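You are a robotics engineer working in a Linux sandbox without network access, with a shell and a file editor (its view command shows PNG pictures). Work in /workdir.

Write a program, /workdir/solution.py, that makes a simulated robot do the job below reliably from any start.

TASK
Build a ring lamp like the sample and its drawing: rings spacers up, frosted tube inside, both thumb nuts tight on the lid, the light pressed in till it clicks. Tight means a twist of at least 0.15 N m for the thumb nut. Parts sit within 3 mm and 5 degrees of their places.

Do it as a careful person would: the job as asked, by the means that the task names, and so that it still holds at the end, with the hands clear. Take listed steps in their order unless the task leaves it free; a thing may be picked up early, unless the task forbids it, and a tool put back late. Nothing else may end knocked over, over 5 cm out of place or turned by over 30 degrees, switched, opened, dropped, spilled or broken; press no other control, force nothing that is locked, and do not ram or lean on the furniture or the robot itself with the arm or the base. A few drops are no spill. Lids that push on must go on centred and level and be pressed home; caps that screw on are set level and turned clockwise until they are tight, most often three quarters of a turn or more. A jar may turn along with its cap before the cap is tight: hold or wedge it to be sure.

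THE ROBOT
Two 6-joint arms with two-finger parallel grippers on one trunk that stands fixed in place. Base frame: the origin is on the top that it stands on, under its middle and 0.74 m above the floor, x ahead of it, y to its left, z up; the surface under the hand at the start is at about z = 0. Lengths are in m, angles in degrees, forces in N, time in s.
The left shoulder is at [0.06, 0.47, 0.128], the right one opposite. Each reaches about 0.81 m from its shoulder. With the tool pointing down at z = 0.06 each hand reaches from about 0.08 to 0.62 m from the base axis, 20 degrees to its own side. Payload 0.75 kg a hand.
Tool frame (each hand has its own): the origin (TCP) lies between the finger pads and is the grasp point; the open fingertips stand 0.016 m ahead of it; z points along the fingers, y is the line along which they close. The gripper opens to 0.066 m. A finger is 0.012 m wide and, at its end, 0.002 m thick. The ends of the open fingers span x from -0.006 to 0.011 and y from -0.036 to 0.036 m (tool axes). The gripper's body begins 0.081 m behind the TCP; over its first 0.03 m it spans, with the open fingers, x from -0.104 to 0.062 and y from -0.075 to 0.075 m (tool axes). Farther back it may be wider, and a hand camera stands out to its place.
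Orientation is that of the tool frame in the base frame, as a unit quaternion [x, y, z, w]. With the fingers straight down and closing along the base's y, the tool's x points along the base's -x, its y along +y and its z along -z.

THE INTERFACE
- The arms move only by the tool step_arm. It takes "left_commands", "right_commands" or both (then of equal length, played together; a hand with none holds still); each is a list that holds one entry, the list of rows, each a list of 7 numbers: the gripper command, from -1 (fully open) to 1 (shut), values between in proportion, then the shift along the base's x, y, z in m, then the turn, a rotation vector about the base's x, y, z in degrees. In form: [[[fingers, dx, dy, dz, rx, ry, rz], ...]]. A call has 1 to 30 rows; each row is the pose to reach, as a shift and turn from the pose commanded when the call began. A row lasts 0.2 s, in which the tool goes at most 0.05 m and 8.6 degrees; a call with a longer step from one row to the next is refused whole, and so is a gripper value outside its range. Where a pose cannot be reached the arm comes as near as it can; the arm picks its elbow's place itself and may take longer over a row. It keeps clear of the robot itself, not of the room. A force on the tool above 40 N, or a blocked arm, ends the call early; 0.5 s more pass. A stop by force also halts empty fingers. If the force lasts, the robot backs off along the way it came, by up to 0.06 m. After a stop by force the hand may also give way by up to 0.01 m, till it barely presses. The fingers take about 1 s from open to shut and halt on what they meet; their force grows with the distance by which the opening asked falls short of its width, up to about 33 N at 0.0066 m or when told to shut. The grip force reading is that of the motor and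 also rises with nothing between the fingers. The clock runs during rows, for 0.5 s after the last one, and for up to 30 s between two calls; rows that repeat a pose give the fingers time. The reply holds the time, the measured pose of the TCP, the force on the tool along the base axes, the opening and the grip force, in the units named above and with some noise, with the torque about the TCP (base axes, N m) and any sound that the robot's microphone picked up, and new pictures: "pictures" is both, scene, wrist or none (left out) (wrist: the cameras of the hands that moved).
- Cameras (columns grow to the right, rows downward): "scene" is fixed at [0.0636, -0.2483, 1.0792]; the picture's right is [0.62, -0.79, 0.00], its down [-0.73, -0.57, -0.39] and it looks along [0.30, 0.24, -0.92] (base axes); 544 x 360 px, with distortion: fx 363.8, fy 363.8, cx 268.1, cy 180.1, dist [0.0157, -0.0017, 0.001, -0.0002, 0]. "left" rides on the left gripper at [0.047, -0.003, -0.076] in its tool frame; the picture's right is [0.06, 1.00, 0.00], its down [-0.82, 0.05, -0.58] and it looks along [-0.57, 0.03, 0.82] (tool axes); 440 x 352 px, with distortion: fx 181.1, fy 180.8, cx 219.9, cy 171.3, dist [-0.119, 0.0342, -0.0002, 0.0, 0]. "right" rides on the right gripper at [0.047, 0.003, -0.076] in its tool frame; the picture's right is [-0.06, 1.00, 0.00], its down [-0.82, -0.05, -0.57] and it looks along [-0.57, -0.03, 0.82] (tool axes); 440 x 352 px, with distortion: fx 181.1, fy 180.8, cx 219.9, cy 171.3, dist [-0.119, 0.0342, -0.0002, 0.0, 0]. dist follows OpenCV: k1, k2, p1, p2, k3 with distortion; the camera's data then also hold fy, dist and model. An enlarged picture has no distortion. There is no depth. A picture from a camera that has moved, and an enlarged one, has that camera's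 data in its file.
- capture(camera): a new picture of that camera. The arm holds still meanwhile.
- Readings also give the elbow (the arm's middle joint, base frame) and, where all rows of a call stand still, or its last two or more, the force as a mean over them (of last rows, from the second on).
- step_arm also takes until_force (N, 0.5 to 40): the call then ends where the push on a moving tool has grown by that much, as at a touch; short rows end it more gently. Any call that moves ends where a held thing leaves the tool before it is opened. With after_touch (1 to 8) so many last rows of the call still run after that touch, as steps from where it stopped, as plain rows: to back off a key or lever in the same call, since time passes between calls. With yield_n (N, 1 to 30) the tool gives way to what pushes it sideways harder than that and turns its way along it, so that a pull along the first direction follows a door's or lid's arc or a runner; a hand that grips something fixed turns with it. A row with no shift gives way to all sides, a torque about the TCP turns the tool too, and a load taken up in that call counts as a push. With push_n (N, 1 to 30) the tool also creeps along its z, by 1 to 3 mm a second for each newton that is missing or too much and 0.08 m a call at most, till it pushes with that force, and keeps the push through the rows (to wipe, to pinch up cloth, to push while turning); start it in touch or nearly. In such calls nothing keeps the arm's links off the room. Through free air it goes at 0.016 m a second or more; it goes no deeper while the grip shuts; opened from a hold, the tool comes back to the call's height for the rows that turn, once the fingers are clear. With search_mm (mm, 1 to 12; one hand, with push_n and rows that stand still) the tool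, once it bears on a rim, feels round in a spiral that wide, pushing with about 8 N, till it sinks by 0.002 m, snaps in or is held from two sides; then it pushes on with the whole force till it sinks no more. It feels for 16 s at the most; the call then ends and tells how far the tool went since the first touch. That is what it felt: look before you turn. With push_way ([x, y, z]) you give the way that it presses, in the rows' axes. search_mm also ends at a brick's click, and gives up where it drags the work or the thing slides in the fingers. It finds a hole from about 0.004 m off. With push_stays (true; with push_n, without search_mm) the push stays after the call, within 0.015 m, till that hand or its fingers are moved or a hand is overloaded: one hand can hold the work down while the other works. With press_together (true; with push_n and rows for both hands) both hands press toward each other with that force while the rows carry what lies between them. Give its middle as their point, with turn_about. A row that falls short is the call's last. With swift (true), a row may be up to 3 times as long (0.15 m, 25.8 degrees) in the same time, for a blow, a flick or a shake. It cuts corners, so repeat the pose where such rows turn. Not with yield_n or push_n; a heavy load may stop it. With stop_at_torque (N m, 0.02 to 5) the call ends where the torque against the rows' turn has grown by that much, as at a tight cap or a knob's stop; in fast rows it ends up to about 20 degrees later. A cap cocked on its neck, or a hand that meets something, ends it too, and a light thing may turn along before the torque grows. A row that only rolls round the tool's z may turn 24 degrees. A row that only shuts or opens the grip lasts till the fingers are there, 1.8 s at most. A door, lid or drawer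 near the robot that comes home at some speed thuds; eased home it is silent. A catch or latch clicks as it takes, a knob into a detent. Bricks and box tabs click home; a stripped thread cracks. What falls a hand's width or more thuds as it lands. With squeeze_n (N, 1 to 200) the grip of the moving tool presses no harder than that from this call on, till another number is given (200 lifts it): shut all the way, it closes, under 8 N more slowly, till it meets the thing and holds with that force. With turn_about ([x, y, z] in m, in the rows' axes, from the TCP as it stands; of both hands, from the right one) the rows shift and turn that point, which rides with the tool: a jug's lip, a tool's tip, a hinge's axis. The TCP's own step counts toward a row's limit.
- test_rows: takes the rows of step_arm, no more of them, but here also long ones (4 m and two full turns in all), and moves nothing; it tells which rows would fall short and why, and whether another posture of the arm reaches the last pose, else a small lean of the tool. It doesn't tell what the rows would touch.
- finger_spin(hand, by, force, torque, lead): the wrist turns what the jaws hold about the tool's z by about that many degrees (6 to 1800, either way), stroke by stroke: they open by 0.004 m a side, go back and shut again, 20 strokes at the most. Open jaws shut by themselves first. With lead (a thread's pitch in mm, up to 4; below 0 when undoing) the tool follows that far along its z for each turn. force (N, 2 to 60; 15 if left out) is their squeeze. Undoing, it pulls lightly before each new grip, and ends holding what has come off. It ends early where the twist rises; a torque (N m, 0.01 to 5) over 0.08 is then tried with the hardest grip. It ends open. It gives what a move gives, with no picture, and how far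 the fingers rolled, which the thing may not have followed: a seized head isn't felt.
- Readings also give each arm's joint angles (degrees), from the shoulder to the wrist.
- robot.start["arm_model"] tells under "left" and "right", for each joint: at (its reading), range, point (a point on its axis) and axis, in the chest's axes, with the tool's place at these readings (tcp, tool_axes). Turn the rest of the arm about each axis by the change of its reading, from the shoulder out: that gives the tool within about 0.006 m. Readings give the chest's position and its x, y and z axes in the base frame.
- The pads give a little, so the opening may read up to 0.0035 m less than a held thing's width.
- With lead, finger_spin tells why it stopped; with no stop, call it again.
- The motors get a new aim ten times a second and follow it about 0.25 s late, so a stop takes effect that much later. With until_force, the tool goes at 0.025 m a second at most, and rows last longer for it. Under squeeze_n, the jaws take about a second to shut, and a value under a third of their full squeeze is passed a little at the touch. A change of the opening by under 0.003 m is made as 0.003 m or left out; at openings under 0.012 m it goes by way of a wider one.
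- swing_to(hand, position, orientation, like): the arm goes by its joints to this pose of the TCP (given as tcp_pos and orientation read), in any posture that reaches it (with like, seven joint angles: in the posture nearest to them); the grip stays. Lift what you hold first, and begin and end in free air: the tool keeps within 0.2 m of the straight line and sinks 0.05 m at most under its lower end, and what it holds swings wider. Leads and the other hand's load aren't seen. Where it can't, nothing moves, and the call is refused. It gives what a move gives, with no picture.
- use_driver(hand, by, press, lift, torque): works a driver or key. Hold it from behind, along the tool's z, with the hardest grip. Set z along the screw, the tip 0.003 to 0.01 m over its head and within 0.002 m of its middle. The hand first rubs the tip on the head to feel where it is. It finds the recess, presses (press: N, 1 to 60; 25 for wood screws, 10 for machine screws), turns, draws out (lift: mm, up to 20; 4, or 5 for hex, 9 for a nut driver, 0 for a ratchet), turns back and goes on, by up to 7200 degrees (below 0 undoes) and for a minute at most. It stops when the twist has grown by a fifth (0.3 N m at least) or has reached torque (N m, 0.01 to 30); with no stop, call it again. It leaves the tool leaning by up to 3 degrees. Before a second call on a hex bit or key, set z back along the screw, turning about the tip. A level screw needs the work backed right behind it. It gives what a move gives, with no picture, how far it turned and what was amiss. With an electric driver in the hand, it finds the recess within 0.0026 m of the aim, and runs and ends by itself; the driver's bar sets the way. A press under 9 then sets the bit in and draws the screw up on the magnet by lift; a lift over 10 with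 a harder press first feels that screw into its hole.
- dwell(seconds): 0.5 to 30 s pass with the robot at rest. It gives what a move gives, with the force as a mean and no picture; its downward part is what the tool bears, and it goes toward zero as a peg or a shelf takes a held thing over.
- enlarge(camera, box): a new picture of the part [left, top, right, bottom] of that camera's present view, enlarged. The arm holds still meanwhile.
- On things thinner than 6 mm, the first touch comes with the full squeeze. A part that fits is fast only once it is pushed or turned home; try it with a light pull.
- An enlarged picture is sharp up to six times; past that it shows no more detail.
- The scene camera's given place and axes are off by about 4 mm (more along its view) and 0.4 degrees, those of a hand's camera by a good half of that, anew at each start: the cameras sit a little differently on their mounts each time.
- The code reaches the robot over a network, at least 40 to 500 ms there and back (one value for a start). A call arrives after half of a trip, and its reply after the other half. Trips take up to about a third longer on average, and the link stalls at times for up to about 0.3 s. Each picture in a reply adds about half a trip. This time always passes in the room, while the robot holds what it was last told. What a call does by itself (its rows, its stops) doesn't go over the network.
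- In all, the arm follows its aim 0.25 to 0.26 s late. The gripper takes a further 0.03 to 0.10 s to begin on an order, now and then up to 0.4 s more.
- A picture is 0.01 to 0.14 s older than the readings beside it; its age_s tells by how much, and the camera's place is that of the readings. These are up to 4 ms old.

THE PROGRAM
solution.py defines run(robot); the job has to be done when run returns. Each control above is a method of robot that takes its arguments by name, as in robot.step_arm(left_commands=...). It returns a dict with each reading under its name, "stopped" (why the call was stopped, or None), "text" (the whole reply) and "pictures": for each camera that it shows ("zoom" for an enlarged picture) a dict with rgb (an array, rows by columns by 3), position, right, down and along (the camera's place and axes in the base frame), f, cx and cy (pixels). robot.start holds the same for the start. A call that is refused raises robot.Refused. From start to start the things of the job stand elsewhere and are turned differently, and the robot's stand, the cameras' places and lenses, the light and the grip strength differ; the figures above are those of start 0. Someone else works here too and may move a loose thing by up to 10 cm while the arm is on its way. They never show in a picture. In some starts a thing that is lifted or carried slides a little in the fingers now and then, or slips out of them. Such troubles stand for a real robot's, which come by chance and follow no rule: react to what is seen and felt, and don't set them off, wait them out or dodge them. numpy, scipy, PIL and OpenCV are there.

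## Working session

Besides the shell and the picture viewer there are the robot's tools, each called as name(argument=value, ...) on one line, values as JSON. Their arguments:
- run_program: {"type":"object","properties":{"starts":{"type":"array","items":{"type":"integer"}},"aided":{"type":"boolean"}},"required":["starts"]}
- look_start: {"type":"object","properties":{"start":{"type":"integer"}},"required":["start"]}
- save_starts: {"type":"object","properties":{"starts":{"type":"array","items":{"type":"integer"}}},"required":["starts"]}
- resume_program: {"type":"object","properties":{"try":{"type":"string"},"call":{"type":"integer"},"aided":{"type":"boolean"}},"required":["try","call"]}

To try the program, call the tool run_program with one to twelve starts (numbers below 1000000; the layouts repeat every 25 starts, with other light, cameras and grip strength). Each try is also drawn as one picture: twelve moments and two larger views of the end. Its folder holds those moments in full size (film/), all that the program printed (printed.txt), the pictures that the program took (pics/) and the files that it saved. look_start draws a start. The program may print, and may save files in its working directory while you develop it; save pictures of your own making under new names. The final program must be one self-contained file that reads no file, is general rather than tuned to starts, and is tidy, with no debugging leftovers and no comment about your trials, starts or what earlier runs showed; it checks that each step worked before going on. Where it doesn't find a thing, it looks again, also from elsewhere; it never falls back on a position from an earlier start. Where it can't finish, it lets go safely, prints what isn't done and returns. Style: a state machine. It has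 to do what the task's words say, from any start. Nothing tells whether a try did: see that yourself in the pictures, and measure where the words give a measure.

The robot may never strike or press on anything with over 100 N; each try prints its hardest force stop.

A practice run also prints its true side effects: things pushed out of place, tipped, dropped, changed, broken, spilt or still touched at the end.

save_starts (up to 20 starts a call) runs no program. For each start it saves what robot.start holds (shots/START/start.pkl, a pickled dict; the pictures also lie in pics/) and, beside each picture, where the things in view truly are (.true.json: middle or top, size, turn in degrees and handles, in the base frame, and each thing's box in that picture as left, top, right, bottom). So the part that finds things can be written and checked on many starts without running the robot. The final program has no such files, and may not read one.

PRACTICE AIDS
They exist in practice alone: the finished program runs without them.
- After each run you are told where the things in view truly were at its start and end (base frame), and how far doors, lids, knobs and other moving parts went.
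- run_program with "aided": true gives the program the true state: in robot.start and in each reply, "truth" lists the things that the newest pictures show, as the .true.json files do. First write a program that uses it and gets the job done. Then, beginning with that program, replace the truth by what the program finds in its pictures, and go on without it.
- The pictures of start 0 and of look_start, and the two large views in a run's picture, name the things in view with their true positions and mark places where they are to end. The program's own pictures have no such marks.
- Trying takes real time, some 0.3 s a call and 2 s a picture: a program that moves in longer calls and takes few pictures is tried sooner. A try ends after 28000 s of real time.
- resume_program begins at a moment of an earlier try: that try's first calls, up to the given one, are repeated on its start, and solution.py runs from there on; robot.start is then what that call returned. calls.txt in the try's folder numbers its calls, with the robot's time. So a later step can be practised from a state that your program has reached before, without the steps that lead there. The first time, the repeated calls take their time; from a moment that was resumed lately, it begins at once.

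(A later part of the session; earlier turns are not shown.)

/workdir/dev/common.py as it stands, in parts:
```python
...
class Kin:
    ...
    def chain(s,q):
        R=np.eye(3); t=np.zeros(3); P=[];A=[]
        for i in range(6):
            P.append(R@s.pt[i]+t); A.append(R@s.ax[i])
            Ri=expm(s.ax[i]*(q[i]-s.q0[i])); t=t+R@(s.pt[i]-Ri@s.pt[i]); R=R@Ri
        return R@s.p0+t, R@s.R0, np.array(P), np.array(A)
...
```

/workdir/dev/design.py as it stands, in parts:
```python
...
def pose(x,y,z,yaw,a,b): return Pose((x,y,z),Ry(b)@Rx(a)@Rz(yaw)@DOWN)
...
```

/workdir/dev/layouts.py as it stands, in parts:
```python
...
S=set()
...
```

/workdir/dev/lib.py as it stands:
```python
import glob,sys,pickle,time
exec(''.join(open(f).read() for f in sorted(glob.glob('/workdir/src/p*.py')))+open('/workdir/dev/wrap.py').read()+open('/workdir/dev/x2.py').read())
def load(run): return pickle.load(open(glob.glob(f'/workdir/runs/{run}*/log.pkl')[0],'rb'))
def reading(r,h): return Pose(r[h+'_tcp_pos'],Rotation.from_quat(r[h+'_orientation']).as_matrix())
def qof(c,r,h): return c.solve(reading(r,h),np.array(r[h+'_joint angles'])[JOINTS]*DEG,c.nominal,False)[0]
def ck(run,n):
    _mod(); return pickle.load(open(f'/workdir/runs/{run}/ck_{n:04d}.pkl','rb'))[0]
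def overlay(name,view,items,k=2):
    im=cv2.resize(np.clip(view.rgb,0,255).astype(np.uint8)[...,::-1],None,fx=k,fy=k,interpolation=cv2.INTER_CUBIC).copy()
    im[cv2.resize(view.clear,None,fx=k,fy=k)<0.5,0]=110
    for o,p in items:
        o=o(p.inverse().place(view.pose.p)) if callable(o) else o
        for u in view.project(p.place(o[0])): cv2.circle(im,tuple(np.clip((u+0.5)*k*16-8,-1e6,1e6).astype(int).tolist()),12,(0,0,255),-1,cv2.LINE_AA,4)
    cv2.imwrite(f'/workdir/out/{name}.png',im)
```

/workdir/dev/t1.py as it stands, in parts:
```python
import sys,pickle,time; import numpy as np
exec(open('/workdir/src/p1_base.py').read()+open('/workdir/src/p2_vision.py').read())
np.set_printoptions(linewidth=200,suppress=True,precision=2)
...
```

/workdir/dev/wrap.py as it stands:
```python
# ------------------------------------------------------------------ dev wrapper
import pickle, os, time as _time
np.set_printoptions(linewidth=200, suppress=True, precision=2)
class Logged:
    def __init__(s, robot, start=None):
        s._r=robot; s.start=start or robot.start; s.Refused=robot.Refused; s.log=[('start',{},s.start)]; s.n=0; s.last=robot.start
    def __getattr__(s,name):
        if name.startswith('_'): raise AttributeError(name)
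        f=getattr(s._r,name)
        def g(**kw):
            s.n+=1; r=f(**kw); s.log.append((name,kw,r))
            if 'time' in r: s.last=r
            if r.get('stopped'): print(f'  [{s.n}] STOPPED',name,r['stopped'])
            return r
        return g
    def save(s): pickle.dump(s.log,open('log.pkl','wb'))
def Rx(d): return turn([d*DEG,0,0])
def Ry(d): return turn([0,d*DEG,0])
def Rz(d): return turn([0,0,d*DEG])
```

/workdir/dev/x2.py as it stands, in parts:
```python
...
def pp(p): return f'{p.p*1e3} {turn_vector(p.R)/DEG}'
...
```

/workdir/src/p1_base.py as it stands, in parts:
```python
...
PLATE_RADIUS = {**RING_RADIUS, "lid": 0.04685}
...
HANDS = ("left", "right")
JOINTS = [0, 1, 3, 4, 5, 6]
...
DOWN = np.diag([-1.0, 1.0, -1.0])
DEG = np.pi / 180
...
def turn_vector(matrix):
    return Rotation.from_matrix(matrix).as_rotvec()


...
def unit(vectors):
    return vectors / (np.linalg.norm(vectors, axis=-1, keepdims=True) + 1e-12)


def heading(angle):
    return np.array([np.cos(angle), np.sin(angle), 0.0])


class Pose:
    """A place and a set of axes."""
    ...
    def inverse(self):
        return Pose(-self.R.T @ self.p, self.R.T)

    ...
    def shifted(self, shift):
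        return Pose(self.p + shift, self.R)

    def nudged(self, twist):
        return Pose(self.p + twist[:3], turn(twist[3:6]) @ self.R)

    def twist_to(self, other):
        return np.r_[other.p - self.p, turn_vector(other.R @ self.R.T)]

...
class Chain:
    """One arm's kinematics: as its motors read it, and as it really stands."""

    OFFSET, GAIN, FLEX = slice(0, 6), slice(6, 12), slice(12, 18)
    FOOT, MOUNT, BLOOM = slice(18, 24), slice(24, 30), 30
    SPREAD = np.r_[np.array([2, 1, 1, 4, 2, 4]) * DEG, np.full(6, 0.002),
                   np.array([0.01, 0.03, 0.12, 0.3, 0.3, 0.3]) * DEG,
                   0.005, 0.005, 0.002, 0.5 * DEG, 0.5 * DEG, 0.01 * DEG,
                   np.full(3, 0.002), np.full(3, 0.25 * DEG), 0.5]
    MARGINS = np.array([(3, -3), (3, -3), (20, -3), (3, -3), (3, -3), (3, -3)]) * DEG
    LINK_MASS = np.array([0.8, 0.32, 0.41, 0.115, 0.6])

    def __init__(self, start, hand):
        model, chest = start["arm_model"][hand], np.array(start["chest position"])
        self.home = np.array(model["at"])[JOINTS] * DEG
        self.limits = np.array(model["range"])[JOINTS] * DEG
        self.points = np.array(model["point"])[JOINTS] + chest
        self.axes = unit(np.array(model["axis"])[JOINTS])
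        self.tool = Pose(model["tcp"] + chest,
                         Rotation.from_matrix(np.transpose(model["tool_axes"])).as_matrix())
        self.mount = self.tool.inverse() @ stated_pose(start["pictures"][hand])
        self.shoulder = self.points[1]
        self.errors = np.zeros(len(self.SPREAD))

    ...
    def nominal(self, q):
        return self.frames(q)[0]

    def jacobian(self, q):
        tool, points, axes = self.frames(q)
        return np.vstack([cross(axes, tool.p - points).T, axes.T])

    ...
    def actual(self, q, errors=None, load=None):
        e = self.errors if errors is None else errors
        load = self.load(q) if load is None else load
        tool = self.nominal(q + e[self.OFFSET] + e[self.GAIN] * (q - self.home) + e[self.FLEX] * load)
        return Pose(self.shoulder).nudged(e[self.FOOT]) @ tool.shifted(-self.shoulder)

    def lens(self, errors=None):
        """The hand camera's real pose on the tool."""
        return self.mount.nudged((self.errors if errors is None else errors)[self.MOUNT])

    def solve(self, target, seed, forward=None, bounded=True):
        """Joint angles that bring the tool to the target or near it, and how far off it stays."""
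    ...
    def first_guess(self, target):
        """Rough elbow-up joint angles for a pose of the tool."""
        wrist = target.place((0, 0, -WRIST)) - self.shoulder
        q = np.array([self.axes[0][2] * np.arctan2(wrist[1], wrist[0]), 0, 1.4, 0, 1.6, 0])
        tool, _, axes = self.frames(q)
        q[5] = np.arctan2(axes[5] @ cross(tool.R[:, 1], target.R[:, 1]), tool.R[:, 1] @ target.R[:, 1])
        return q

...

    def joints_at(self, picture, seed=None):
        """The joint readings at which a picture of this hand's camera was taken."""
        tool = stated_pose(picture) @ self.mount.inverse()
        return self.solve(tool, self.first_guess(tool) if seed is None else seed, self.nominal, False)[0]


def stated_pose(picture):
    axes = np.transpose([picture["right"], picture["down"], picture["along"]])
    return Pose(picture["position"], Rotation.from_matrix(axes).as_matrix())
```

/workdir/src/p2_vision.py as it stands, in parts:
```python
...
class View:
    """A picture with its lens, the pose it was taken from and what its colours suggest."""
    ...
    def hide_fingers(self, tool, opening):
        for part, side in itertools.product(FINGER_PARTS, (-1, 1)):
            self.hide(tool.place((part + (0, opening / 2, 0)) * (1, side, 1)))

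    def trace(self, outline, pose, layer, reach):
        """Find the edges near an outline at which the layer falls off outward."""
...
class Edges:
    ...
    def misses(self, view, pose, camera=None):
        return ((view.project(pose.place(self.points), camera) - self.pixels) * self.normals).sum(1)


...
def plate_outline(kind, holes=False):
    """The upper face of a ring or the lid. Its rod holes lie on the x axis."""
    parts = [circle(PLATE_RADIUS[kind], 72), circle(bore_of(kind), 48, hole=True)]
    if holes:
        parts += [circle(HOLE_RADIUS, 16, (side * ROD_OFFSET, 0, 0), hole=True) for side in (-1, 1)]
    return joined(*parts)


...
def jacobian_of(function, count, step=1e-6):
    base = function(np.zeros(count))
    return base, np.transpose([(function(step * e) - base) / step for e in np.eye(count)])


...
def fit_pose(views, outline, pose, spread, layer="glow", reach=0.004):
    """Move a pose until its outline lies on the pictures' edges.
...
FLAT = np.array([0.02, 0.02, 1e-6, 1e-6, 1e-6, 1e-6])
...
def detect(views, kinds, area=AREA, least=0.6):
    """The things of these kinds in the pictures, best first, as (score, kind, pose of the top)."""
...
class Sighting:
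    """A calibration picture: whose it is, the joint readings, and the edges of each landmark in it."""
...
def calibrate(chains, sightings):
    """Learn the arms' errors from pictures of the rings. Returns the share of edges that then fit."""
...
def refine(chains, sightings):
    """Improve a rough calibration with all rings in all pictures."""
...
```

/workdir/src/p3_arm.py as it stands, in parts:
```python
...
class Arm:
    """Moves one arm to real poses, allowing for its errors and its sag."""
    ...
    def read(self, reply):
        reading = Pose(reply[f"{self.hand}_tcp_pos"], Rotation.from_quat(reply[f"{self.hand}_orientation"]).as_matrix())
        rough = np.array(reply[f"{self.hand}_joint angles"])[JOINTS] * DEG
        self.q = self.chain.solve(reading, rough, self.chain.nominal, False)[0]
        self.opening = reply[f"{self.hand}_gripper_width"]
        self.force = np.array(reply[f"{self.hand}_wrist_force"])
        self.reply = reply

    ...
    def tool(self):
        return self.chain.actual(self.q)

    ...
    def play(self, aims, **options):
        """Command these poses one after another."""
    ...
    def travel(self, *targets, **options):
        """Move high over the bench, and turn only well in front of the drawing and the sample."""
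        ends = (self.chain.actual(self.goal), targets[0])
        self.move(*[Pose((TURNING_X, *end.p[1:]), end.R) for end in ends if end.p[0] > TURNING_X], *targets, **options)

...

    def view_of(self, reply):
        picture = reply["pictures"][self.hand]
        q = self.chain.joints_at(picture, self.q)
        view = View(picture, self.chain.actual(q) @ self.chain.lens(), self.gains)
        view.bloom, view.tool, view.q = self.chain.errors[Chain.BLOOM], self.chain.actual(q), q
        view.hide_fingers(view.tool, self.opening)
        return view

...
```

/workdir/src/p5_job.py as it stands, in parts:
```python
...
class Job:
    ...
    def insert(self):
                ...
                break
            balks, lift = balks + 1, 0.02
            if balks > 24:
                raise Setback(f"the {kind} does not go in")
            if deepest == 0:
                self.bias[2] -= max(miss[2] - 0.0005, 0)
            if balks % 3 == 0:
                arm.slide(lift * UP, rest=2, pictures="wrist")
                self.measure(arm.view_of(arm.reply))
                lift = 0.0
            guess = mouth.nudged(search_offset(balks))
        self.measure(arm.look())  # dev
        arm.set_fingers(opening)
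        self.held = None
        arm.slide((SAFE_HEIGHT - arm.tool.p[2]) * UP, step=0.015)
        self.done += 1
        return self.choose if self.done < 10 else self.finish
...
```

```bash
cd /workdir && cat > dev/u4.py <<'E'
exec(open('/workdir/dev/lib.py').read())
for run in ('016_start8','016_start1','016_start16'):
    log=load(run); st=log[0][2]
    for h in HANDS:
        c=Chain(st,h); print(run,h,'model vs reading',(c.tool.inverse()@reading(st,h)).p*1e3, turn_vector((c.tool.inverse()@reading(st,h)).R)/DEG)
        M=[]
        for n,kw,r in log:
            if h in (r.get('pictures') or {}) and h+'_tcp_pos' in r:
                m=reading(r,h).inverse()@stated_pose(r['pictures'][h]); M.append(np.r_[m.p*1e3,turn_vector(m.R)/DEG])
        M=np.array(M); print('  mount used',pp(c.mount)); print('  mean',M.mean(0),'sd',M.std(0),len(M)); print('  first',M[0])
print(st['pictures']['left'].keys(), st['left_tcp_pos'], st['left_orientation'], st['arm_model']['left']['tcp'], st['pictures']['left']['position'], st['pictures']['left']['right'])
E
python dev/u4.py
```

```text
016_start8 left model vs reading [-0.1  -0.2  -0.01] [ 0.01 -0.03 -0.03]
  mount used [ 47.37  -3.51 -75.7 ] [-28.13 -26.54  83.74]
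  mean [ 47.1   -3.13 -75.72 -28.09 -26.48  83.74] sd [0.44 0.34 0.22 0.05 0.06 0.04] 33
  first [ 47.44  -3.31 -75.71 -28.12 -26.51  83.77]
016_start8 right model vs reading [ 0.1 -0.1 -0.1] [-0.04  0.01 -0.  ]
  mount used [ 47.85   1.97 -75.88] [-26.92 -28.6   90.32]
  mean [ 47.45   2.6  -75.89 -26.86 -28.61  90.3 ] sd [0.45 0.72 0.17 0.08 0.07 0.05] 28
  first [ 47.75   2.12 -75.77 -26.89 -28.64  90.31]
016_start1 left model vs reading [ 0.   0.  -0.2] [-0.06 -0.02 -0.03]
  mount used [ 47.67  -2.86 -75.69] [-28.08 -26.51  83.62]
  mean [ 47.22  -2.99 -75.77 -28.1  -26.47  83.64] sd [0.49 0.4  0.21 0.06 0.07 0.04] 31
  first [ 47.64  -2.77 -75.51 -28.02 -26.55  83.64]
016_start1 right model vs reading [ 0.1 -0.1 -0.1] [ 0.05 -0.05 -0.05]
  mount used [ 48.07   2.64 -75.82] [-26.88 -28.6   90.21]
  mean [ 47.19   3.05 -75.77 -26.86 -28.53  90.21] sd [0.81 0.5  0.24 0.06 0.07 0.05] 31
  first [ 47.89   2.72 -75.77 -26.86 -28.54  90.28]
016_start16 left model vs reading [ 0.   0.  -0.2] [-0.06 -0.02 -0.03]
  mount used [ 47.67  -2.86 -75.69] [-28.08 -26.51  83.62]
  mean [ 47.22  -2.99 -75.77 -28.1  -26.47  83.64] sd [0.49 0.4  0.21 0.06 0.07 0.04] 31
  first [ 47.64  -2.77 -75.51 -28.02 -26.55  83.64]
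016_start16 right model vs reading [ 0.1 -0.1 -0.1] [ 0.05 -0.05 -0.05]
  mount used [ 48.07   2.64 -75.82] [-26.88 -28.6   90.21]
  mean [ 47.19   3.05 -75.77 -26.86 -28.53  90.21] sd [0.81 0.5  0.24 0.06 0.07 0.05] 31
  first [ 47.89   2.72 -75.77 -26.86 -28.54  90.28]
dict_keys(['position', 'right', 'down', 'along', 'f', 'cx', 'cy', 'fy', 'dist', 'model', 'age_s', 'rgb']) [0.3406, 0.0909, 0.2163] [0.003, 1.0, 0.01, -0.007] [0.3406, 0.0909, 0.0882] [0.29 0.09 0.29] [-0.05  1.    0.02]
```

```bash
cd /workdir && cat > dev/u4.py <<'E'
exec(open('/workdir/dev/lib.py').read())
for run in ('016_start8','016_start1','016_start2'):
    log=load(run); st=log[0][2]
    for h in HANDS:
        c=Chain(st,h); A=[];b=[];rows=[]
        for n,kw,r in log:
            if h in (r.get('pictures') or {}) and h+'_tcp_pos' in r:
                t=reading(r,h); cam=stated_pose(r['pictures'][h])
                A.append(np.c_[t.R,np.eye(3)]); b.append(cam.p-t.p)
                q=np.array(r[h+'_joint angles'])[JOINTS]*DEG; nom=c.nominal(q)
                rows.append((t,cam,nom))
        A=np.concatenate(A); b=np.concatenate(b); x=np.linalg.lstsq(A,b,rcond=None)[0]
        print(run,h,x*1e3,'res',(A@x-b).reshape(-1,3).std(0)*1e3)
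        for name,get in (('reading',lambda t,cam:t.p),('camera',lambda t,cam:cam.p)):
            A=np.concatenate([np.c_[nom.R,np.eye(3)] for t,cam,nom in rows]); b=np.concatenate([get(t,cam)-nom.p for t,cam,nom in rows]); x=np.linalg.lstsq(A,b,rcond=None)[0]
            print('    vs joints',name,x*1e3,'res',(A@x-b).reshape(-1,3).std(0)*1e3)
E
python dev/u4.py
```

```text
016_start8 left [ 46.97  -2.82 -75.77  -0.43  -0.46  -0.06] res [0.17 0.17 0.15]
    vs joints reading [-0.04  0.05 -0.03  0.04 -0.12 -0.07] res [0.26 0.23 0.28]
    vs joints camera [ 46.94  -2.74 -75.74  -0.43  -0.6   -0.08] res [0.23 0.19 0.23]
016_start8 right [ 46.97   2.88 -75.77  -0.74  -0.68   0.01] res [0.13 0.17 0.14]
    vs joints reading [ 0.   -0.04  0.16 -0.08 -0.1   0.12] res [0.28 0.23 0.36]
    vs joints camera [ 46.96   2.8  -75.71  -0.81  -0.76   0.02] res [0.27 0.24 0.34]
016_start1 left [ 47.05  -2.79 -75.58  -0.66   0.05   0.16] res [0.16 0.18 0.14]
    vs joints reading [ 0.02  0.05  0.06 -0.04 -0.01  0.08] res [0.23 0.17 0.27]
    vs joints camera [ 47.07  -2.74 -75.55  -0.69   0.03   0.21] res [0.21 0.2  0.29]
016_start1 right [ 47.03   2.77 -75.67  -0.98   0.11   0.08] res [0.2  0.17 0.13]
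    vs joints reading [ 0.03 -0.   -0.14 -0.04  0.01 -0.11] res [0.21 0.18 0.31]
    vs joints camera [ 47.06   2.78 -75.8   -1.02   0.14  -0.  ] res [0.21 0.19 0.28]
016_start2 left [ 47.01  -2.78 -75.61   0.59  -0.47   0.06] res [0.14 0.14 0.16]
    vs joints reading [-0.05 -0.01 -0.19 -0.32  0.2  -0.13] res [0.24 0.22 0.29]
    vs joints camera [ 46.96  -2.81 -75.78   0.26  -0.3   -0.05] res [0.23 0.2  0.23]
016_start2 right [ 47.02   2.72 -75.68   0.76  -0.66   0.15] res [0.11 0.19 0.13]
    vs joints reading [ 0.07  0.03 -0.15 -0.26  0.09 -0.06] res [0.23 0.22 0.28]
    vs joints camera [ 47.1    2.78 -75.78   0.5   -0.57   0.14] res [0.22 0.19 0.3 ]
```

```bash
cd /workdir && cat > dev/u5.py <<'E'
exec(open('/workdir/dev/lib.py').read())
for run in ('016_start8','016_start1','016_start2'):
    log=load(run); st=log[0][2]
    for h in HANDS:
        c=Chain(st,h); A=[];b=[]
        for n,kw,r in log:
            if h in (r.get('pictures') or {}) and h+'_tcp_pos' in r:
                t=reading(r,h); cam=stated_pose(r['pictures'][h])
                A.append(np.c_[t.R,np.eye(3)]); b.append(turn_vector(cam.R@(t.R@c.mount.R).T))
        A=np.concatenate(A); b=np.concatenate(b); x=np.linalg.lstsq(A,b,rcond=None)[0]
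        print(run,h,x/DEG,'res',(A@x-b).reshape(-1,3).std(0)/DEG*10,'/10')
print([ (n,list(r.keys())) for n,kw,r in load('018_start8') if n=='capture'][:1])
print([ r['text'] for n,kw,r in load('018_start8') if n=='capture'][:1])
E
python dev/u5.py
```

```text
016_start8 left [ 0.01  0.08 -0.13  0.01 -0.04 -0.13] res [0.44 0.37 0.44] /10
016_start8 right [ 0.04  0.07 -0.15  0.03 -0.07 -0.15] res [0.44 0.39 0.51] /10
016_start1 left [-0.04  0.04 -0.01 -0.05 -0.05 -0.01] res [0.4  0.4  0.34] /10
016_start1 right [-0.05  0.05 -0.06 -0.05 -0.05 -0.04] res [0.38 0.39 0.36] /10
016_start2 left [-0.04 -0.06  0.04 -0.04  0.07  0.05] res [0.49 0.36 0.43] /10
016_start2 right [-0.03 -0.04  0.02 -0.01  0.05  0.02] res [0.34 0.42 0.41] /10
[]
[]
```

```bash
cd /workdir && python - <<'E'
import re
p='src/p1_base.py'; s=open(p).read()
s=s.replace('''        self.mount = self.tool.inverse() @ stated_pose(start["pictures"][hand])
''','''        picture = start["pictures"][hand]
        axes = Rotation.from_matrix(np.transpose([picture["right"], picture["down"], picture["along"]]))
        self.mount = read_pose(start, hand).inverse() @ Pose(picture["position"], axes.as_matrix())
''')
s=s[:s.index('    def joints_at(self')].rstrip()+'''


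def read_pose(reply, hand):
    return Pose(reply[f"{hand}_tcp_pos"], Rotation.from_quat(reply[f"{hand}_orientation"]).as_matrix())
'''
s=s.replace("np.full(3, 0.002), np.full(3, 0.25 * DEG), 0.5]","np.full(3, 0.0025), np.full(3, 0.3 * DEG), 0.5]")
open(p,'w').write(s)
p='src/p3_arm.py'; s=open(p).read()
s=s.replace('''        reading = Pose(reply[f"{self.hand}_tcp_pos"], Rotation.from_quat(reply[f"{self.hand}_orientation"]).as_matrix())
''','').replace("self.chain.solve(reading, rough,","self.chain.solve(read_pose(reply, self.hand), rough,")
s=s[:s.index('    def view_of(self')]+'''    def view(self):
        """The picture that came with the last reply."""
        view = View(self.reply["pictures"][self.hand], self.tool @ self.chain.lens(), self.gains)
        view.bloom, view.tool, view.q = self.chain.errors[Chain.BLOOM], self.tool, self.q
        view.hide_fingers(view.tool, self.opening)
        return view

    def look(self):
        self.play([self.aim], pictures="wrist")
        return self.view()

    def look_from(self, *poses):
        self.travel(*poses, rest=3, pictures="wrist")
        return self.view()


'''
open(p,'w').write(s)
p='src/p5_job.py'; s=open(p).read()
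s=s.replace("arm.view_of(arm.reply)","arm.view()")
open(p,'w').write(s)
E
cat > dev/u6.py <<'E'
exec(open('/workdir/dev/lib.py').read())
class R: pass
for run in ('016_start8','016_start1','016_start2'):
    log=load(run); rb=R(); rb.start=log[0][2]
    arms=[Arm(rb,h) for h in HANDS]; S=[]
    for n,kw,r in log[1:]:
        for a in arms:
            if a.hand in (r.get('pictures') or {}) and len(S)<24:
                a.read(r); v=a.view(); S.append(Sighting(a.chain,v.q,v,{}))
    print(run,calibrate([a.chain for a in arms],S))
    L=[(k,p) for _,k,p in detect([s.view for s in S],PLATE_RADIUS,least=0.75)]
    for a in arms: print(a.chain.errors[:18].reshape(3,6)/DEG, a.chain.errors[18:]*1e3)
    # consistency of single views
    tr=[x for x in log[-1][2].get('truth',[])]
    for a in arms:
        E=[]
        for k,p in L:
            ps=[fit_pose([s.view],plate_outline(k),p,FLAT) for s in S if s.chain is a.chain and unit(s.view.pose.p-p.p)[2]>0.7]
            ps=np.array([f.pose.p for f in ps if f.count>70])
            if len(ps)>2: E+=list(ps-ps.mean(0))
        print(a.hand,np.std(E,axis=0)*1e3,len(E))
c=arms[1].chain; print(c.limits/DEG)
for z in (0.16,0.175):
  for el in (20,15,10,5,0):
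    Chain.MARGINS[2,0]=el*DEG; c.errors*=0
    ok=[d for d in np.arange(0.5,0.6,0.001) if c.solve(T:=Pose((*(c.shoulder+d*heading(1.0))[:2],z),DOWN),c.first_guess(T))[1]<1e-4]
    print(z,el,max(ok))
E
python dev/u6.py
```

```text
016_start8 0.9938837920489296
[[-0.01  0.08 -0.12 -0.22  0.26 -1.66]
 [-0.01  0.01  0.01  0.01  0.03  0.02]
 [ 0.    0.01  0.05 -0.06 -0.11 -0.24]] [ -0.01  -0.32  -0.19   0.74  -2.39   0.    -0.02   2.27  -0.02   1.64  -3.29  -0.31 366.09]
[[-0.03 -0.64  0.35  0.39 -0.62 -3.82]
 [ 0.02  0.02  0.01  0.03  0.02  0.03]
 [ 0.    0.    0.01  0.03 -0.02  0.  ]] [  0.01   0.32  -0.3    0.42   6.12  -0.    -0.66  -1.63  -2.17  -2.88   4.84  -0.04 209.74]
left [0.2  0.22 0.  ] 29
right [0.2 0.2 0. ] 20
016_start1 0.9884615384615385
[[-0.3  -0.36  0.13  0.68 -0.8  -0.4 ]
 [-0.04  0.02 -0.05 -0.04 -0.01  0.  ]
 [ 0.   -0.01 -0.02 -0.06 -0.15 -0.09]] [  0.56  -1.31  -0.29  -1.74   7.05   0.    -1.06   0.82   0.    -4.57   4.08  -0.11 316.34]
[[ 1.17 -0.15  0.19 -3.37 -1.72 -4.79]
 [ 0.07  0.01 -0.01 -0.02  0.01  0.01]
 [ 0.    0.01 -0.04 -0.09 -0.17 -0.02]] [ -0.56   1.31  -0.9   -4.76  -1.74   0.    -2.02  -0.29  -0.98  -1.7   -4.2   -0.43 266.08]
left [0.18 0.21 0.  ] 17
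right [0.27 0.18 0.  ] 19
016_start2 0.8689422671723557
[[ 2.44 -0.11  0.35 -8.8  -0.38  3.94]
 [-0.01 -0.07 -0.17 -0.01  0.12  0.04]
 [ 0.   -0.01 -0.01 -0.22 -0.23 -0.22]] [ -0.75  -4.1   -0.04  15.57  -3.64  -0.    -0.57   1.56  -0.53   2.79  -0.31  -0.7  229.1 ]
[[ 0.49 -0.64 -0.21 -0.45 -0.73 -0.76]
 [ 0.01 -0.01 -0.06  0.03 -0.03  0.  ]
 [ 0.    0.    0.01 -0.04 -0.17 -0.12]] [  0.75   4.1   -0.78  -2.28  10.44   0.    -1.47   1.8   -0.03   1.07  -0.93  -0.45 455.2 ]
left [0.61 0.7  0.  ] 30
right [0.16 0.14 0.  ] 24
[[-175.  175.]
 [-104.   70.]
 [   2.  178.]
 [-175.  175.]
 [-105.  126.]
 [-175.  175.]]
0.16 20 0.556
0.16 15 0.558
0.16 10 0.559
0.16 5 0.559
0.16 0 0.559
0.175 20 0.55
0.175 15 0.552
0.175 10 0.553
0.175 5 0.553
0.175 0 0.553
```

```bash
cd /workdir && cat dev/layouts.py dev/tp.py; grep -h calibration runs/016*/notes.txt; cat > dev/u7.py <<'E'
exec(open('/workdir/dev/lib.py').read())
class R: pass
for run in ('016_start2',):
    log=load(run); rb=R(); rb.start=log[0][2]
    arms=[Arm(rb,h) for h in HANDS]; S=[]
    for n,kw,r in log[1:]:
        for a in arms:
            if a.hand in (r.get('pictures') or {}) and len(S)<24:
                a.read(r); v=a.view(); S.append(Sighting(a.chain,v.q,v,{}))
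    print(run,calibrate([a.chain for a in arms],S))
    for it in range(3):
        print(refine([a.chain for a in arms],S), arms[0].chain.errors[:6]/DEG)
    L=[(k,p) for _,k,p in detect([s.view for s in S],PLATE_RADIUS,least=0.75)]
    for s in S[:12]:
        out=[]
        for k,p in L:
            if unit(s.view.pose.p-p.p)[2]>0.6:
                p=fit_pose([t.view for t in S if unit(t.view.pose.p-p.p)[2]>0.6],plate_outline(k),p,FLAT).pose
                f=fit_pose([s.view],plate_outline(k),p,FLAT)
                if f.count>40: out.append(f'{k[:3]}{(f.pose.p-p.p)[:2]*1e3}')
        print((s.q/DEG).round(0),*out)
E
python dev/u7.py
```

```text
import json, numpy as np
for s in range(25):
    T={}
    for c in ['scene','left','right']:
        for t in json.load(open(f'shots/{s}/pics/000_{c}.true.json'))['things']:
            T[(t['name'],tuple(t['centre']))]=t
    print(s,len(T),' | '.join(f"{t['name'].replace('lamp ','').replace(' ring','')[:5]} {t['centre'][0]*1000:.0f},{t['centre'][1]*1000:.0f},{t['yaw']:.0f}"+(f" T{t['tilt']}" if t['tilt'] else '') for t in T.values()))
    if s<3: print({t['name']:t['size'] for t in T.values()})
S=set()
for s in range(25):
    for t in json.load(open(f'shots/{s}/pics/000_scene.true.json'))['things']: S.add((t['name'],tuple(t['size']),tuple(t['foot_top_z'])))
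for x in sorted(S): print(x)
__name__='x'; exec(open('/workdir/dev/lib.py').read())
import json
KIND={'lamp base':'base','frosted tube':'tube','lamp lid':'lid','thumb nut':'nut','lamp light':'light',**{k+' lamp ring':k for k in RING_RADIUS}}
class R: pass
def job_for(s):
    r=R(); r.start=pickle.load(open(f'shots/{s}/start.pkl','rb')); j=Job(r); j.park=lambda a:None
    for t in json.load(open(f'shots/{s}/pics/000_scene.true.json'))['things']:
        if t['name'] not in KIND: continue
        k=KIND[t['name']]; p=level(*t['centre'][:2],HEIGHT[k],t['yaw']*DEG)
        if k=='base': j.lamp=p@level(0,0,0,np.pi)
        else: j.loose.append(Part(k,p))
    return j
def note(*a): pass
for s in map(int,sys.argv[1:]):
    j=job_for(s); out=[]; t=time.time()
    for i in range(len(STEPS)):
        j.done=i
        try:
            j.choose(); P=j.plan; g=P.grasp.tool
            out.append(f"{P.arm.hand[0]}{P.part.kind[:3]} {np.arctan2(g.p[1],g.p[0])/DEG*(i<10 and i!=8):.0f}/{np.arcsin(g.R[2,0])/DEG:.0f} {P.source.cost:.1f} {P.target.cost:.1f}"); j.loose.remove(P.part)
        except ValueError: out.append('XXX'+STEPS[i].kind); j.loose.remove([p for p in j.loose if p.kind==STEPS[i].kind][0])
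    print(s,round(time.time()-t),' | '.join(out),flush=True)
016_start2 0.8689422671723557
0.8692534795444959 [ 2.44 -0.1   0.35 -8.8  -0.38  3.94]
0.8693086003372681 [ 2.44 -0.1   0.35 -8.8  -0.38  3.94]
0.8698586796034592 [ 2.44 -0.1   0.35 -8.8  -0.38  3.94]
[ 24. -44. 134.  15.  58.  74.] sma[-1.01  1.  ] med[-1.29  0.78] wid[-1.55  1.92] lar[-1.9   1.36] lid[-1.85  1.5 ]
[ 73.  12.  83. -30. 103. 136.] sma[ 0.28 -1.11] med[ 0.85 -1.76] wid[ 0.19 -0.74]
[ 58.  23.  55.  20.  96. 123.] sma[-0.2   0.25] sma[0.27 0.04] med[0.58 0.39] lar[-0.35 -0.  ] wid[ 0.17 -0.26]
[ 58.  30.  45.   0. 104.  58.] sma[0.01 0.47] sma[0.42 0.74] lar[-0.12  0.34] wid[0.34 0.3 ] lar[1.21 0.73]
[ 42. -11. 111.  35.  82.  57.] sma[ 0.44 -0.08] sma[-0.18 -0.13] wid[-0.15 -0.05] lar[-0.12  0.2 ]
[ 64.  -3. 105. -31.  92.  14.] sma[-0.12 -0.63] wid[ 0.02 -0.27] lar[-0.37 -0.32] lid[-0.34 -0.28]
[ 64.  29.  50. -34. 111. -60.] sma[0.55 0.79] sma[0.81 0.44] med[1.47 0.69] lar[0.28 0.54] wid[0.77 0.33] lar[1.11 0.33] med[0.13 0.57]
[ 72.   2.  91. -16.  57. -78.] sma[-0.11 -1.23] wid[-0.26 -1.76] lar[-0.05 -1.19]
[ 66.  -1. 104. -31.  92. -91.] sma[0.03 0.16] med[0.07 0.31] wid[0.1  0.46] lar[-0.12  0.5 ] lid[-0.13  0.68]
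[  13.   10.   88.   20.  102. -118.] sma[-0.9   0.75] med[-0.63  1.02] wid[-0.6   0.46]
[ 10.  -8. 104.  -6. 106. -23.] med[-0.11 -0.55] lar[ 0.2  -0.19] lid[0.02 0.06]
[  9.  -7. 100.   0.  88.   9.] wid[ 0.07 -1.08] lar[ 0.04 -0.72] lid[ 0.12 -0.39]grep: runs/016*/notes.txt: No such file or directory
```

```bash
cd /workdir && cat dev/ba.py | head -60; cat > dev/u8.py <<'E'
exec(open('/workdir/dev/lib.py').read())
class R: pass
from scipy.optimize import least_squares
for run in sys.argv[1:]:
    log=load(run); rb=R(); rb.start=log[0][2]
    arms=[Arm(rb,h) for h in HANDS]; S=[]
    for n,kw,r in log[1:]:
        for a in arms:
            if a.hand in (r.get('pictures') or {}) and len(S)<24:
                a.read(r); v=a.view(); S.append(Sighting(a.chain,v.q,v,{}))
    print(run,calibrate([a.chain for a in arms],S))
    L=[(k,p) for _,k,p in detect([s.view for s in S],PLATE_RADIUS,least=0.75)]
    cams=[s.view.pose for s in S]
    for it in range(4):
        Ed=[{i:e for i,(k,p) in enumerate(L) if unit(s.view.pose.p-p.p)[2]>0.5 and len((e:=s.view.trace(plate_outline(k),p,'glow',3 if it<2 else 2)).points)>30} for s in S]
        for s,E in zip(S,Ed):
            f=lambda x: np.concatenate([e.misses(s.view,L[i][1],s.view.pose.nudged(x))+s.view.bloom for i,e in E.items()]+[x*30])
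            s.view.pose=s.view.pose.nudged(least_squares(f,np.zeros(6),loss='cauchy',f_scale=0.4,x_scale=1e-3).x)
        for i,(k,p) in enumerate(L):
            f=lambda x: np.concatenate([E[i].misses(s.view,p.shifted((*x,0)))+s.view.bloom for s,E in zip(S,Ed) if i in E])
            p.p[:2]+=least_squares(f,np.zeros(2),loss='cauchy',f_scale=0.4,x_scale=1e-3).x
    for s,c0,E in zip(S,cams,Ed):
        c=s.chain; tool=s.view.pose@c.lens().inverse()
        dq=np.linalg.solve(c.jacobian(s.q),c.actual(s.q).twist_to(tool))
        print(len(E),(s.q/DEG).round(0),'twist',c0.twist_to(s.view.pose)*U,'dq',dq/DEG,'load',c.load(s.q)[1:])
E
python dev/u8.py 016_start2
```

```text
exec(open('/workdir/dev/lib.py').read())
import os,copy
def prep(run):
    log=load(run); st=log[0][2]; ch={h:Chain(st,h) for h in HANDS}; S=[]
    for name,kw,r in log[1:]:
        for h in HANDS:
            if h in r.get('pictures',{}):
                c=ch[h]; q=c.joints_at(r['pictures'][h]); v=View(r['pictures'][h],c.actual(q)@c.lens(),white_balance(st['pictures'][h]['rgb'])); v.hide_fingers(c.actual(q),0.066); S.append(Sighting(c,q,v,{}))
    f=f'out/E_{run}.pkl'
    if os.path.exists(f):
        for h,e in pickle.load(open(f,'rb')).items(): ch[h].errors=e
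        for s in S: s.view.pose=s.chain.actual(s.q)@s.chain.lens(); s.view.bloom=s.chain.errors[30]
    else:
        print(calibrate(list(ch.values()),S)); pickle.dump({h:ch[h].errors for h in HANDS},open(f,'wb'))
    return ch,S
if __name__=='__main__':
  for run in sys.argv[1:]:
    ch,S=prep(run); V=[s.view for s in S]; C=list(ch.values())
    L=[(k,fit_pose(V,plate_outline(k),p,FLAT).pose) for _,k,p in detect(V,PLATE_RADIUS,least=0.8)]
    b=detect(V,['base'])[0][2]; b=b@level(0,0,0,rod_yaw(V,b)); b=fit_pose(V,base_outline,b,FLAT_TURNING).pose
    K=list(PLATE_RADIUS); obs=[]
    for si,s in enumerate(S):
        v=s.view
        for li,(k,p) in enumerate(L):
            if unit(v.pose.p-p.p)[2]<0.55: continue
            obs.append((si,li,'o',v.trace(circle(PLATE_RADIUS[k],72),p,'glow',3))); obs.append((si,li,'i',v.trace(circle(bore_of(k),48,hole=True),p,'glow',3)))
        if unit(v.pose.p-b.p)[2]>0.55:
            obs.append((si,-1,'b',v.trace(circle(BASE_RADIUS,72),b,'glow',3))); obs.append((si,-1,'r',v.trace(rod_outline(b.inverse().place(v.pose.p)),b,'glow',3)))
    obs=[o for o in obs if len(o[3].points)>10]; loads=[s.chain.load(s.q) for s in S]
    names=dict(err=np.tile(Chain.SPREAD,2),lm=np.full(2*len(L),0.01),base=np.array([.01,.01,.1]),dR=np.full(5,1e-3),dB=np.full(2,1e-3),z=np.array([2e-3]),bR=np.array([2e-3,3e-3]),rod=np.array([1e-3,1e-3]),intr=np.tile([0.01,0.01,2,2,0.02,0.02],2),fb=np.array([0.3]))
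    idx={};n=0
    for k,v in names.items(): idx[k]=slice(n,n+len(v)); n+=len(v)
    def res(x):
        g={k:x[i] for k,i in idx.items()}; vs=[]
        for s,ld in zip(S,loads):
            ci=C.index(s.chain); e=g['err'][31*ci:31*ci+31]; v=copy.copy(s.view); v.pose=s.chain.actual(s.q,e,ld)@s.chain.lens(e); v.bloom=e[30]
            t=g['intr'][6*ci:6*ci+6]; v.focal=v.focal*(1+t[:2]); v.centre=v.centre+t[2:4]; v.distortion=v.distortion+[t[4],t[5],0,0,0]; vs.append(v)
        out=[]
        for si,li,ty,e in obs:
            P=e.points.copy(); r=np.hypot(P[:,0],P[:,1])[:,None]
            if li>=0:
                k,p=L[li]; P*=1+(g['dR'][K.index(k)] if ty=='o' else g['dB'][int(k=='lid')])/r; P=P+p.p+[*g['lm'][2*li:2*li+2],g['z'][0]]
            else:
                if ty=='b': P*=1+g['bR'][0]/r
                else:
                    a=np.sign(P[:,:1])*[1,0,0]; d=(P-a*ROD_OFFSET)*[1,1,0]; P=P+a*g['rod'][0]+d*g['rod'][1]/ROD_RADIUS
                P=b.nudged(np.array([*g['base'][:2],g['bR'][1],0,0,g['base'][2]])).place(P)
            out.append(((vs[si].project(P)-e.pixels)*e.normals).sum(1)+vs[si].bloom)
        return np.concatenate(out)
    for free in (['err','lm','base','bR','rod'],['err','lm','base','bR','rod','dR','dB'],['err','lm','base','bR','rod','intr'],['err','lm','base','bR','rod','dR','dB','intr']):
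        sp=np.concatenate([v*(1 if k in free else 1e-6) for k,v in names.items()]); x=np.zeros(n); x[:62]=np.r_[C[0].errors,C[1].errors]
        J=jacobian_of(lambda d:res(x+d*sp),n,1e-4)[1]
        for it in range(5):
            m=res(x); w=1/(1+(m/0.4)**2)**2/0.3**2; x=x-np.linalg.solve((J.T*w)@J+np.eye(n),(J.T*w)@m+x/sp)*sp
        m=res(x); print(run,'med',round(np.median(np.abs(m)),4),{k:(x[idx[k]]*(1e3 if k!='intr' else np.tile([100,100,1,1,100,100],2))).round(2).tolist() for k in free[3:]},'bloom',x[[30,61]],'gain',x[6:12]*100,x[37:43]*100)
016_start2 0.8689422671723557
5 [ 24. -44. 134.  15.  58.  74.] twist [ 0.38  0.21 -0.32 -0.2  -0.3  -0.32] dq [-0.32  0.02  0.13  0.52 -0.33 -0.89] load [ 0.56  3.77 -0.01  0.34  0.07]
5 [ 73.  12.  83. -30. 103. 136.] twist [ 0.52 -0.41  0.64  0.16  0.17 -0.11] dq [-0.09  0.18 -0.39  0.02  0.26 -0.39] load [ 5.51  3.15  0.36 -0.24  0.02]
7 [ 58.  23.  55.  20.  96. 123.] twist [ 0.05 -0.98  0.25  0.05  0.01 -0.01] dq [ 0.06  0.27 -0.49 -0.02  0.24  0.14] load [ 6.74  3.35 -0.1   0.   -0.01]
7 [ 58.  30.  45.   0. 104.  58.] twist [-0.22 -0.65 -0.03 -0.05 -0.01 -0.03] dq [ 0.06  0.11 -0.18  0.02  0.03  0.04] load [7.34 3.38 0.11 0.07 0.  ]
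4 [ 42. -11. 111.  35.  82.  57.] twist [ 0.6   0.19  0.16 -0.01  0.03 -0.19] dq [-0.1   0.13 -0.15  0.01  0.19 -0.23] load [ 3.41  3.43 -0.25  0.02  0.03]
4 [ 64.  -3. 105. -31.  92.  14.] twist [ 0.02 -0.11 -0.57  0.11 -0.13 -0.17] dq [ 0.1   0.04  0.1  -0.17 -0.11  0.02] load [ 4.18  3.34  0.34 -0.04 -0.07]
7 [ 64.  29.  50. -34. 111. -60.] twist [-0.21 -0.81  0.43 -0.02  0.06 -0.04] dq [ 0.06  0.2  -0.44  0.01  0.21 -0.12] load [ 7.22  3.31  0.24 -0.01 -0.02]
4 [ 72.   2.  91. -16.  57. -78.] twist [-0.39 -0.16  0.41  0.16 -0.09 -0.08] dq [ 0.09  0.02 -0.1  -0.11  0.2  -0.05] load [ 5.08  3.75  0.02  0.32 -0.07]
5 [ 66.  -1. 104. -31.  92. -91.] twist [ 0.66 -0.5   0.23 -0.01  0.06 -0.18] dq [-0.06  0.07 -0.15 -0.   -0.06 -0.26] load [ 4.25  3.19  0.2  -0.15  0.03]
3 [  13.   10.   88.   20.  102. -118.] twist [ 1.27 -1.21 -0.22 -0.01  0.   -0.06] dq [ 0.13  0.3  -0.36  0.03  0.04  0.08] load [ 5.33  3.13 -0.3  -0.25  0.02]
3 [ 10.  -8. 104.  -6. 106. -23.] twist [ 0.67 -0.35 -0.33  0.09 -0.06 -0.2 ] dq [ 0.13  0.12 -0.07 -0.12 -0.1  -0.05] load [ 3.6   3.3   0.02 -0.11  0.  ]
3 [  9.  -7. 100.   0.  88.   9.] twist [ 2.02 -0.28  0.21  0.12  0.23 -0.08] dq [ 0.04  0.49 -0.53 -0.08  0.29 -0.04] load [3.97 3.55 0.02 0.13 0.  ]
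4 [ 24. -44. 134.  15.  58.  74.] twist [-0.94  0.13 -0.35 -0.05 -0.11 -0.14] dq [ 0.33 -0.25  0.17 -0.36 -0.13  0.53] load [ 0.55  3.77 -0.01  0.34  0.07]
4 [ 73.  12.  82. -30. 103. 136.] twist [ 0.01 -0.22 -0.39 -0.02  0.01 -0.15] dq [-0.01 -0.    0.08  0.04  0.02  0.15] load [ 5.53  3.15  0.36 -0.24  0.02]
5 [ 58.  23.  55.  20.  96. 123.] twist [ 0.57 -0.38  0.28  0.01  0.08 -0.14] dq [-0.09 -0.03  0.01  0.07  0.02  0.07] load [ 6.76  3.35 -0.1   0.   -0.01]
5 [ 58.  30.  46.   0. 104.  58.] twist [-0.7  -0.27  0.15 -0.04 -0.12 -0.09] dq [ 0.08 -0.21  0.31 -0.13 -0.13  0.14] load [7.32 3.38 0.1  0.07 0.  ]
4 [ 42. -11. 111.  35.  82.  57.] twist [ 0.23 -0.    0.94 -0.07  0.17 -0.14] dq [-0.06  0.01 -0.15  0.05  0.22  0.24] load [ 3.41  3.43 -0.25  0.02  0.03]
3 [ 65.  -3. 105. -31.  92.  14.] twist [-0.71 -0.03 -0.3  -0.04 -0.09 -0.16] dq [ 0.1  -0.02  0.1  -0.03  0.07  0.28] load [ 4.19  3.34  0.34 -0.04 -0.07]
6 [ 64.  30.  49. -34. 111. -61.] twist [-0.84 -0.79  0.07  0.06 -0.08 -0.11] dq [ 0.04 -0.3   0.49  0.03 -0.15  0.29] load [ 7.25  3.31  0.24 -0.01 -0.02]
5 [ 72.   2.  91. -16.  56. -78.] twist [-0.41 -0.56 -0.15  0.   -0.08 -0.12] dq [ 0.07 -0.1   0.18 -0.21 -0.04  0.25] load [ 5.08  3.75  0.02  0.32 -0.07]
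3 [ 66.  -1. 103. -31.  92. -91.] twist [-0.18  0.69 -0.09 -0.16  0.01 -0.14] dq [ 0.08  0.2  -0.18 -0.    0.23  0.12] load [ 4.26  3.2   0.2  -0.15  0.03]
3 [  13.   10.   88.   20.  102. -118.] twist [-0.58 -0.56 -0.42  0.03  0.08 -0.09] dq [-0.08 -0.09  0.21  0.05 -0.05 -0.01] load [ 5.32  3.13 -0.3  -0.26  0.02]
3 [ 10.  -8. 104.  -7. 106. -23.] twist [-1.26  0.31 -0.01 -0.12 -0.06 -0.24] dq [ 0.07 -0.21  0.23 -0.   -0.01  0.34] load [ 3.6   3.3   0.02 -0.11  0.  ]
2 [ 9. -7. 99. -0. 88.  9.] twist [-0.64 -0.29  0.43 -0.06  0.07 -0.12] dq [-0.03 -0.1   0.04 -0.05  0.14  0.09] load [ 3.99  3.55  0.02  0.13 -0.  ]
```

```bash
cd /workdir && cat > dev/u9.py <<'E'
exec(open('/workdir/dev/lib.py').read())
class R: pass
import copy
for run in sys.argv[1:]:
    log=load(run); rb=R(); rb.start=log[0][2]
    arms=[Arm(rb,h) for h in HANDS]; S=[]; C=[a.chain for a in arms]
    prevq={a.hand:a.q for a in arms}
    for n,kw,r in log[1:]:
        for a in arms:
            if a.hand in (r.get('pictures') or {}) and len(S)<24:
                a.read(r); v=a.view(); S.append(Sighting(a.chain,v.q,v,{})); S[-1].dir=np.sign(a.q-prevq[a.hand]); prevq[a.hand]=a.q
    print(run,calibrate(C,S))
    L=[(k,p) for _,k,p in detect([s.view for s in S],PLATE_RADIUS,least=0.75)]
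    L=[(k,fit_pose([t.view for t in S if unit(t.view.pose.p-p.p)[2]>0.6],plate_outline(k),p,FLAT).pose) for k,p in L]
    obs=[(si,li,e) for si,s in enumerate(S) for li,(k,p) in enumerate(L) if unit(s.view.pose.p-p.p)[2]>0.55 and len((e:=s.view.trace(plate_outline(k),p,'glow',3)).points)>30]
    loads=[s.chain.load(s.q) for s in S]
    names=dict(err=np.tile(Chain.SPREAD,2),lm=np.full(2*len(L),0.01),pts=np.full(36,0.002),axes=np.full(36,0.3*DEG),back=np.full(12,0.2*DEG),bdir=np.full(12,0.2*DEG),sin=np.full(24,0.3*DEG),intr=np.tile([0.01,0.01,2,2,0.02,0.02],2),gain=np.full(12,0.01),mount=np.tile([0.01]*3+[2*DEG]*3,2))
    idx={};n=0
    for k,v in names.items(): idx[k]=slice(n,n+len(v)); n+=len(v)
    def res(x):
        g={k:x[i].reshape(2,-1) for k,i in idx.items()}; lm=x[idx['lm']].reshape(-1,2); vs=[]
        cs=[]
        for ci,c in enumerate(C):
            c=copy.copy(c); c.points=c.points+g['pts'][ci].reshape(6,3); c.axes=unit(c.axes+g['axes'][ci].reshape(6,3)); cs.append(c)
        for s,ld in zip(S,loads):
            ci=C.index(s.chain); e=g['err'][ci]; v=copy.copy(s.view); c=cs[ci]
            q=s.q+g['back'][ci]*np.tanh(ld/0.05)+g['bdir'][ci]*s.dir+g['sin'][ci][:6]*np.sin(2*s.q)+g['sin'][ci][6:]*np.cos(2*s.q)+g['gain'][ci]*(s.q-c.home)
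            v.pose=c.actual(q,e,ld)@c.lens(e).nudged(g['mount'][ci]); v.bloom=e[30]
            t=g['intr'][ci]; v.focal=v.focal*(1+t[:2]); v.centre=v.centre+t[2:4]; v.distortion=v.distortion+[t[4],t[5],0,0,0]; vs.append(v)
        return np.concatenate([e.misses(vs[si],L[li][1].shifted((*lm[li],0)))+vs[si].bloom for si,li,e in obs])
    isleft=np.concatenate([np.full(len(e.points),S[si].chain is C[0]) for si,li,e in obs])
    full=np.concatenate(list(names.values())); x0=np.zeros(n); x0[:62]=np.r_[C[0].errors,C[1].errors]
    J0=jacobian_of(lambda d:res(x0+d*full),n,1e-4)[1]
    for free in [[]]+[[k] for k in list(names)[2:]]:
        f=np.concatenate([np.full(len(v),1 if k in free+['err','lm'] else 1e-6) for k,v in names.items()]); sp=full*f; J=J0*f; x=x0.copy()
        for it in range(6):
            m=res(x); w=1/(1+(m/0.4)**2)**2/0.3**2; x=x-np.linalg.solve((J.T*w)@J+np.eye(n),(J.T*w)@m+x/sp)*sp
        m=res(x); print('  ',free,'med L/R',np.median(np.abs(m[isleft])).round(3),np.median(np.abs(m[~isleft])).round(3),'off',x[:6]/DEG,[ (x[idx[k]]/names[k]).round(1).tolist() for k in free])
E
python dev/u9.py 016_start2
```

```text
016_start2 0.8689422671723557
   [] med L/R 0.139 0.08 off [ 2.42  0.02 -0.6  -8.8  -0.14  3.93] []
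   ['pts'] med L/R 0.135 0.078 off [ 2.42 -0.61 -0.73 -9.09 -0.35  3.91] [[0.6, 0.4, 0.0, 0.2, -0.2, 1.3, 0.1, -0.1, 0.2, -0.3, -0.4, -0.7, 0.4, -0.5, 0.8, -0.8, -0.2, 0.0, -0.0, 0.2, 0.0, 0.4, 0.3, 0.7, -0.0, -0.0, 0.2, -0.0, 0.0, -0.2, -0.2, -0.2, -0.7, -0.3, -0.4, 0.0]]
   ['axes'] med L/R 0.094 0.077 off [ 2.64 -0.99 -0.37 -9.31 -0.59  4.2 ] [[0.6, -1.1, 0.0, 0.5, -0.7, -2.6, -0.1, 0.1, -2.2, -1.4, -0.9, 0.6, -1.0, 1.2, -1.5, 1.9, 0.1, -0.0, 0.1, 0.1, 0.0, 0.0, 0.0, 0.7, 0.0, 0.0, 0.4, -0.1, 0.1, 0.8, -0.1, -0.1, 0.1, 0.2, 0.7, -0.0]]
   ['back'] med L/R 0.127 0.079 off [ 2.41 -0.13 -0.57 -8.81 -0.14  3.93] [[0.0, -0.0, -0.1, 0.3, -0.2, 0.1, 0.0, -0.2, -0.0, -0.0, 0.1, 0.0]]
   ['bdir'] med L/R 0.126 0.08 off [ 2.36 -0.56 -0.78 -8.76 -0.2   3.87] [[-0.3, -0.5, -0.3, 0.0, 0.0, -0.6, -0.1, -0.1, -0.1, 0.0, 0.0, 0.0]]
   ['sin'] med L/R 0.108 0.074 off [ 2.24  0.21 -0.52 -8.76 -0.35  4.02] [[1.6, -0.7, -0.0, 0.5, -1.2, 0.1, 1.3, -1.2, -1.3, 0.0, 0.1, -0.2, -0.0, 0.2, 0.2, 0.1, 0.1, -0.1, -0.4, 0.1, -0.1, -0.3, 0.1, 0.3]]
   ['intr'] med L/R 0.137 0.077 off [ 2.42  0.02 -0.55 -8.8  -0.12  3.92] [[0.1, 0.1, -0.1, -0.0, -0.1, 0.1, -0.0, -0.1, 0.0, 0.0, -0.1, 0.0]]
   ['gain'] med L/R 0.138 0.08 off [ 2.42 -0.23 -0.5  -8.8  -0.14  3.93] [[0.1, -0.5, -0.1, -0.1, 0.3, 0.2, 0.0, -0.4, -0.2, -0.2, -0.3, 0.0]]
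   ['mount'] med L/R 0.139 0.08 off [ 2.42  0.02 -0.6  -8.8  -0.13  3.13] [[-0.0, 0.1, -0.0, 0.1, -0.0, -0.4, -0.1, 0.1, -0.0, 0.0, -0.0, -0.1]]
```

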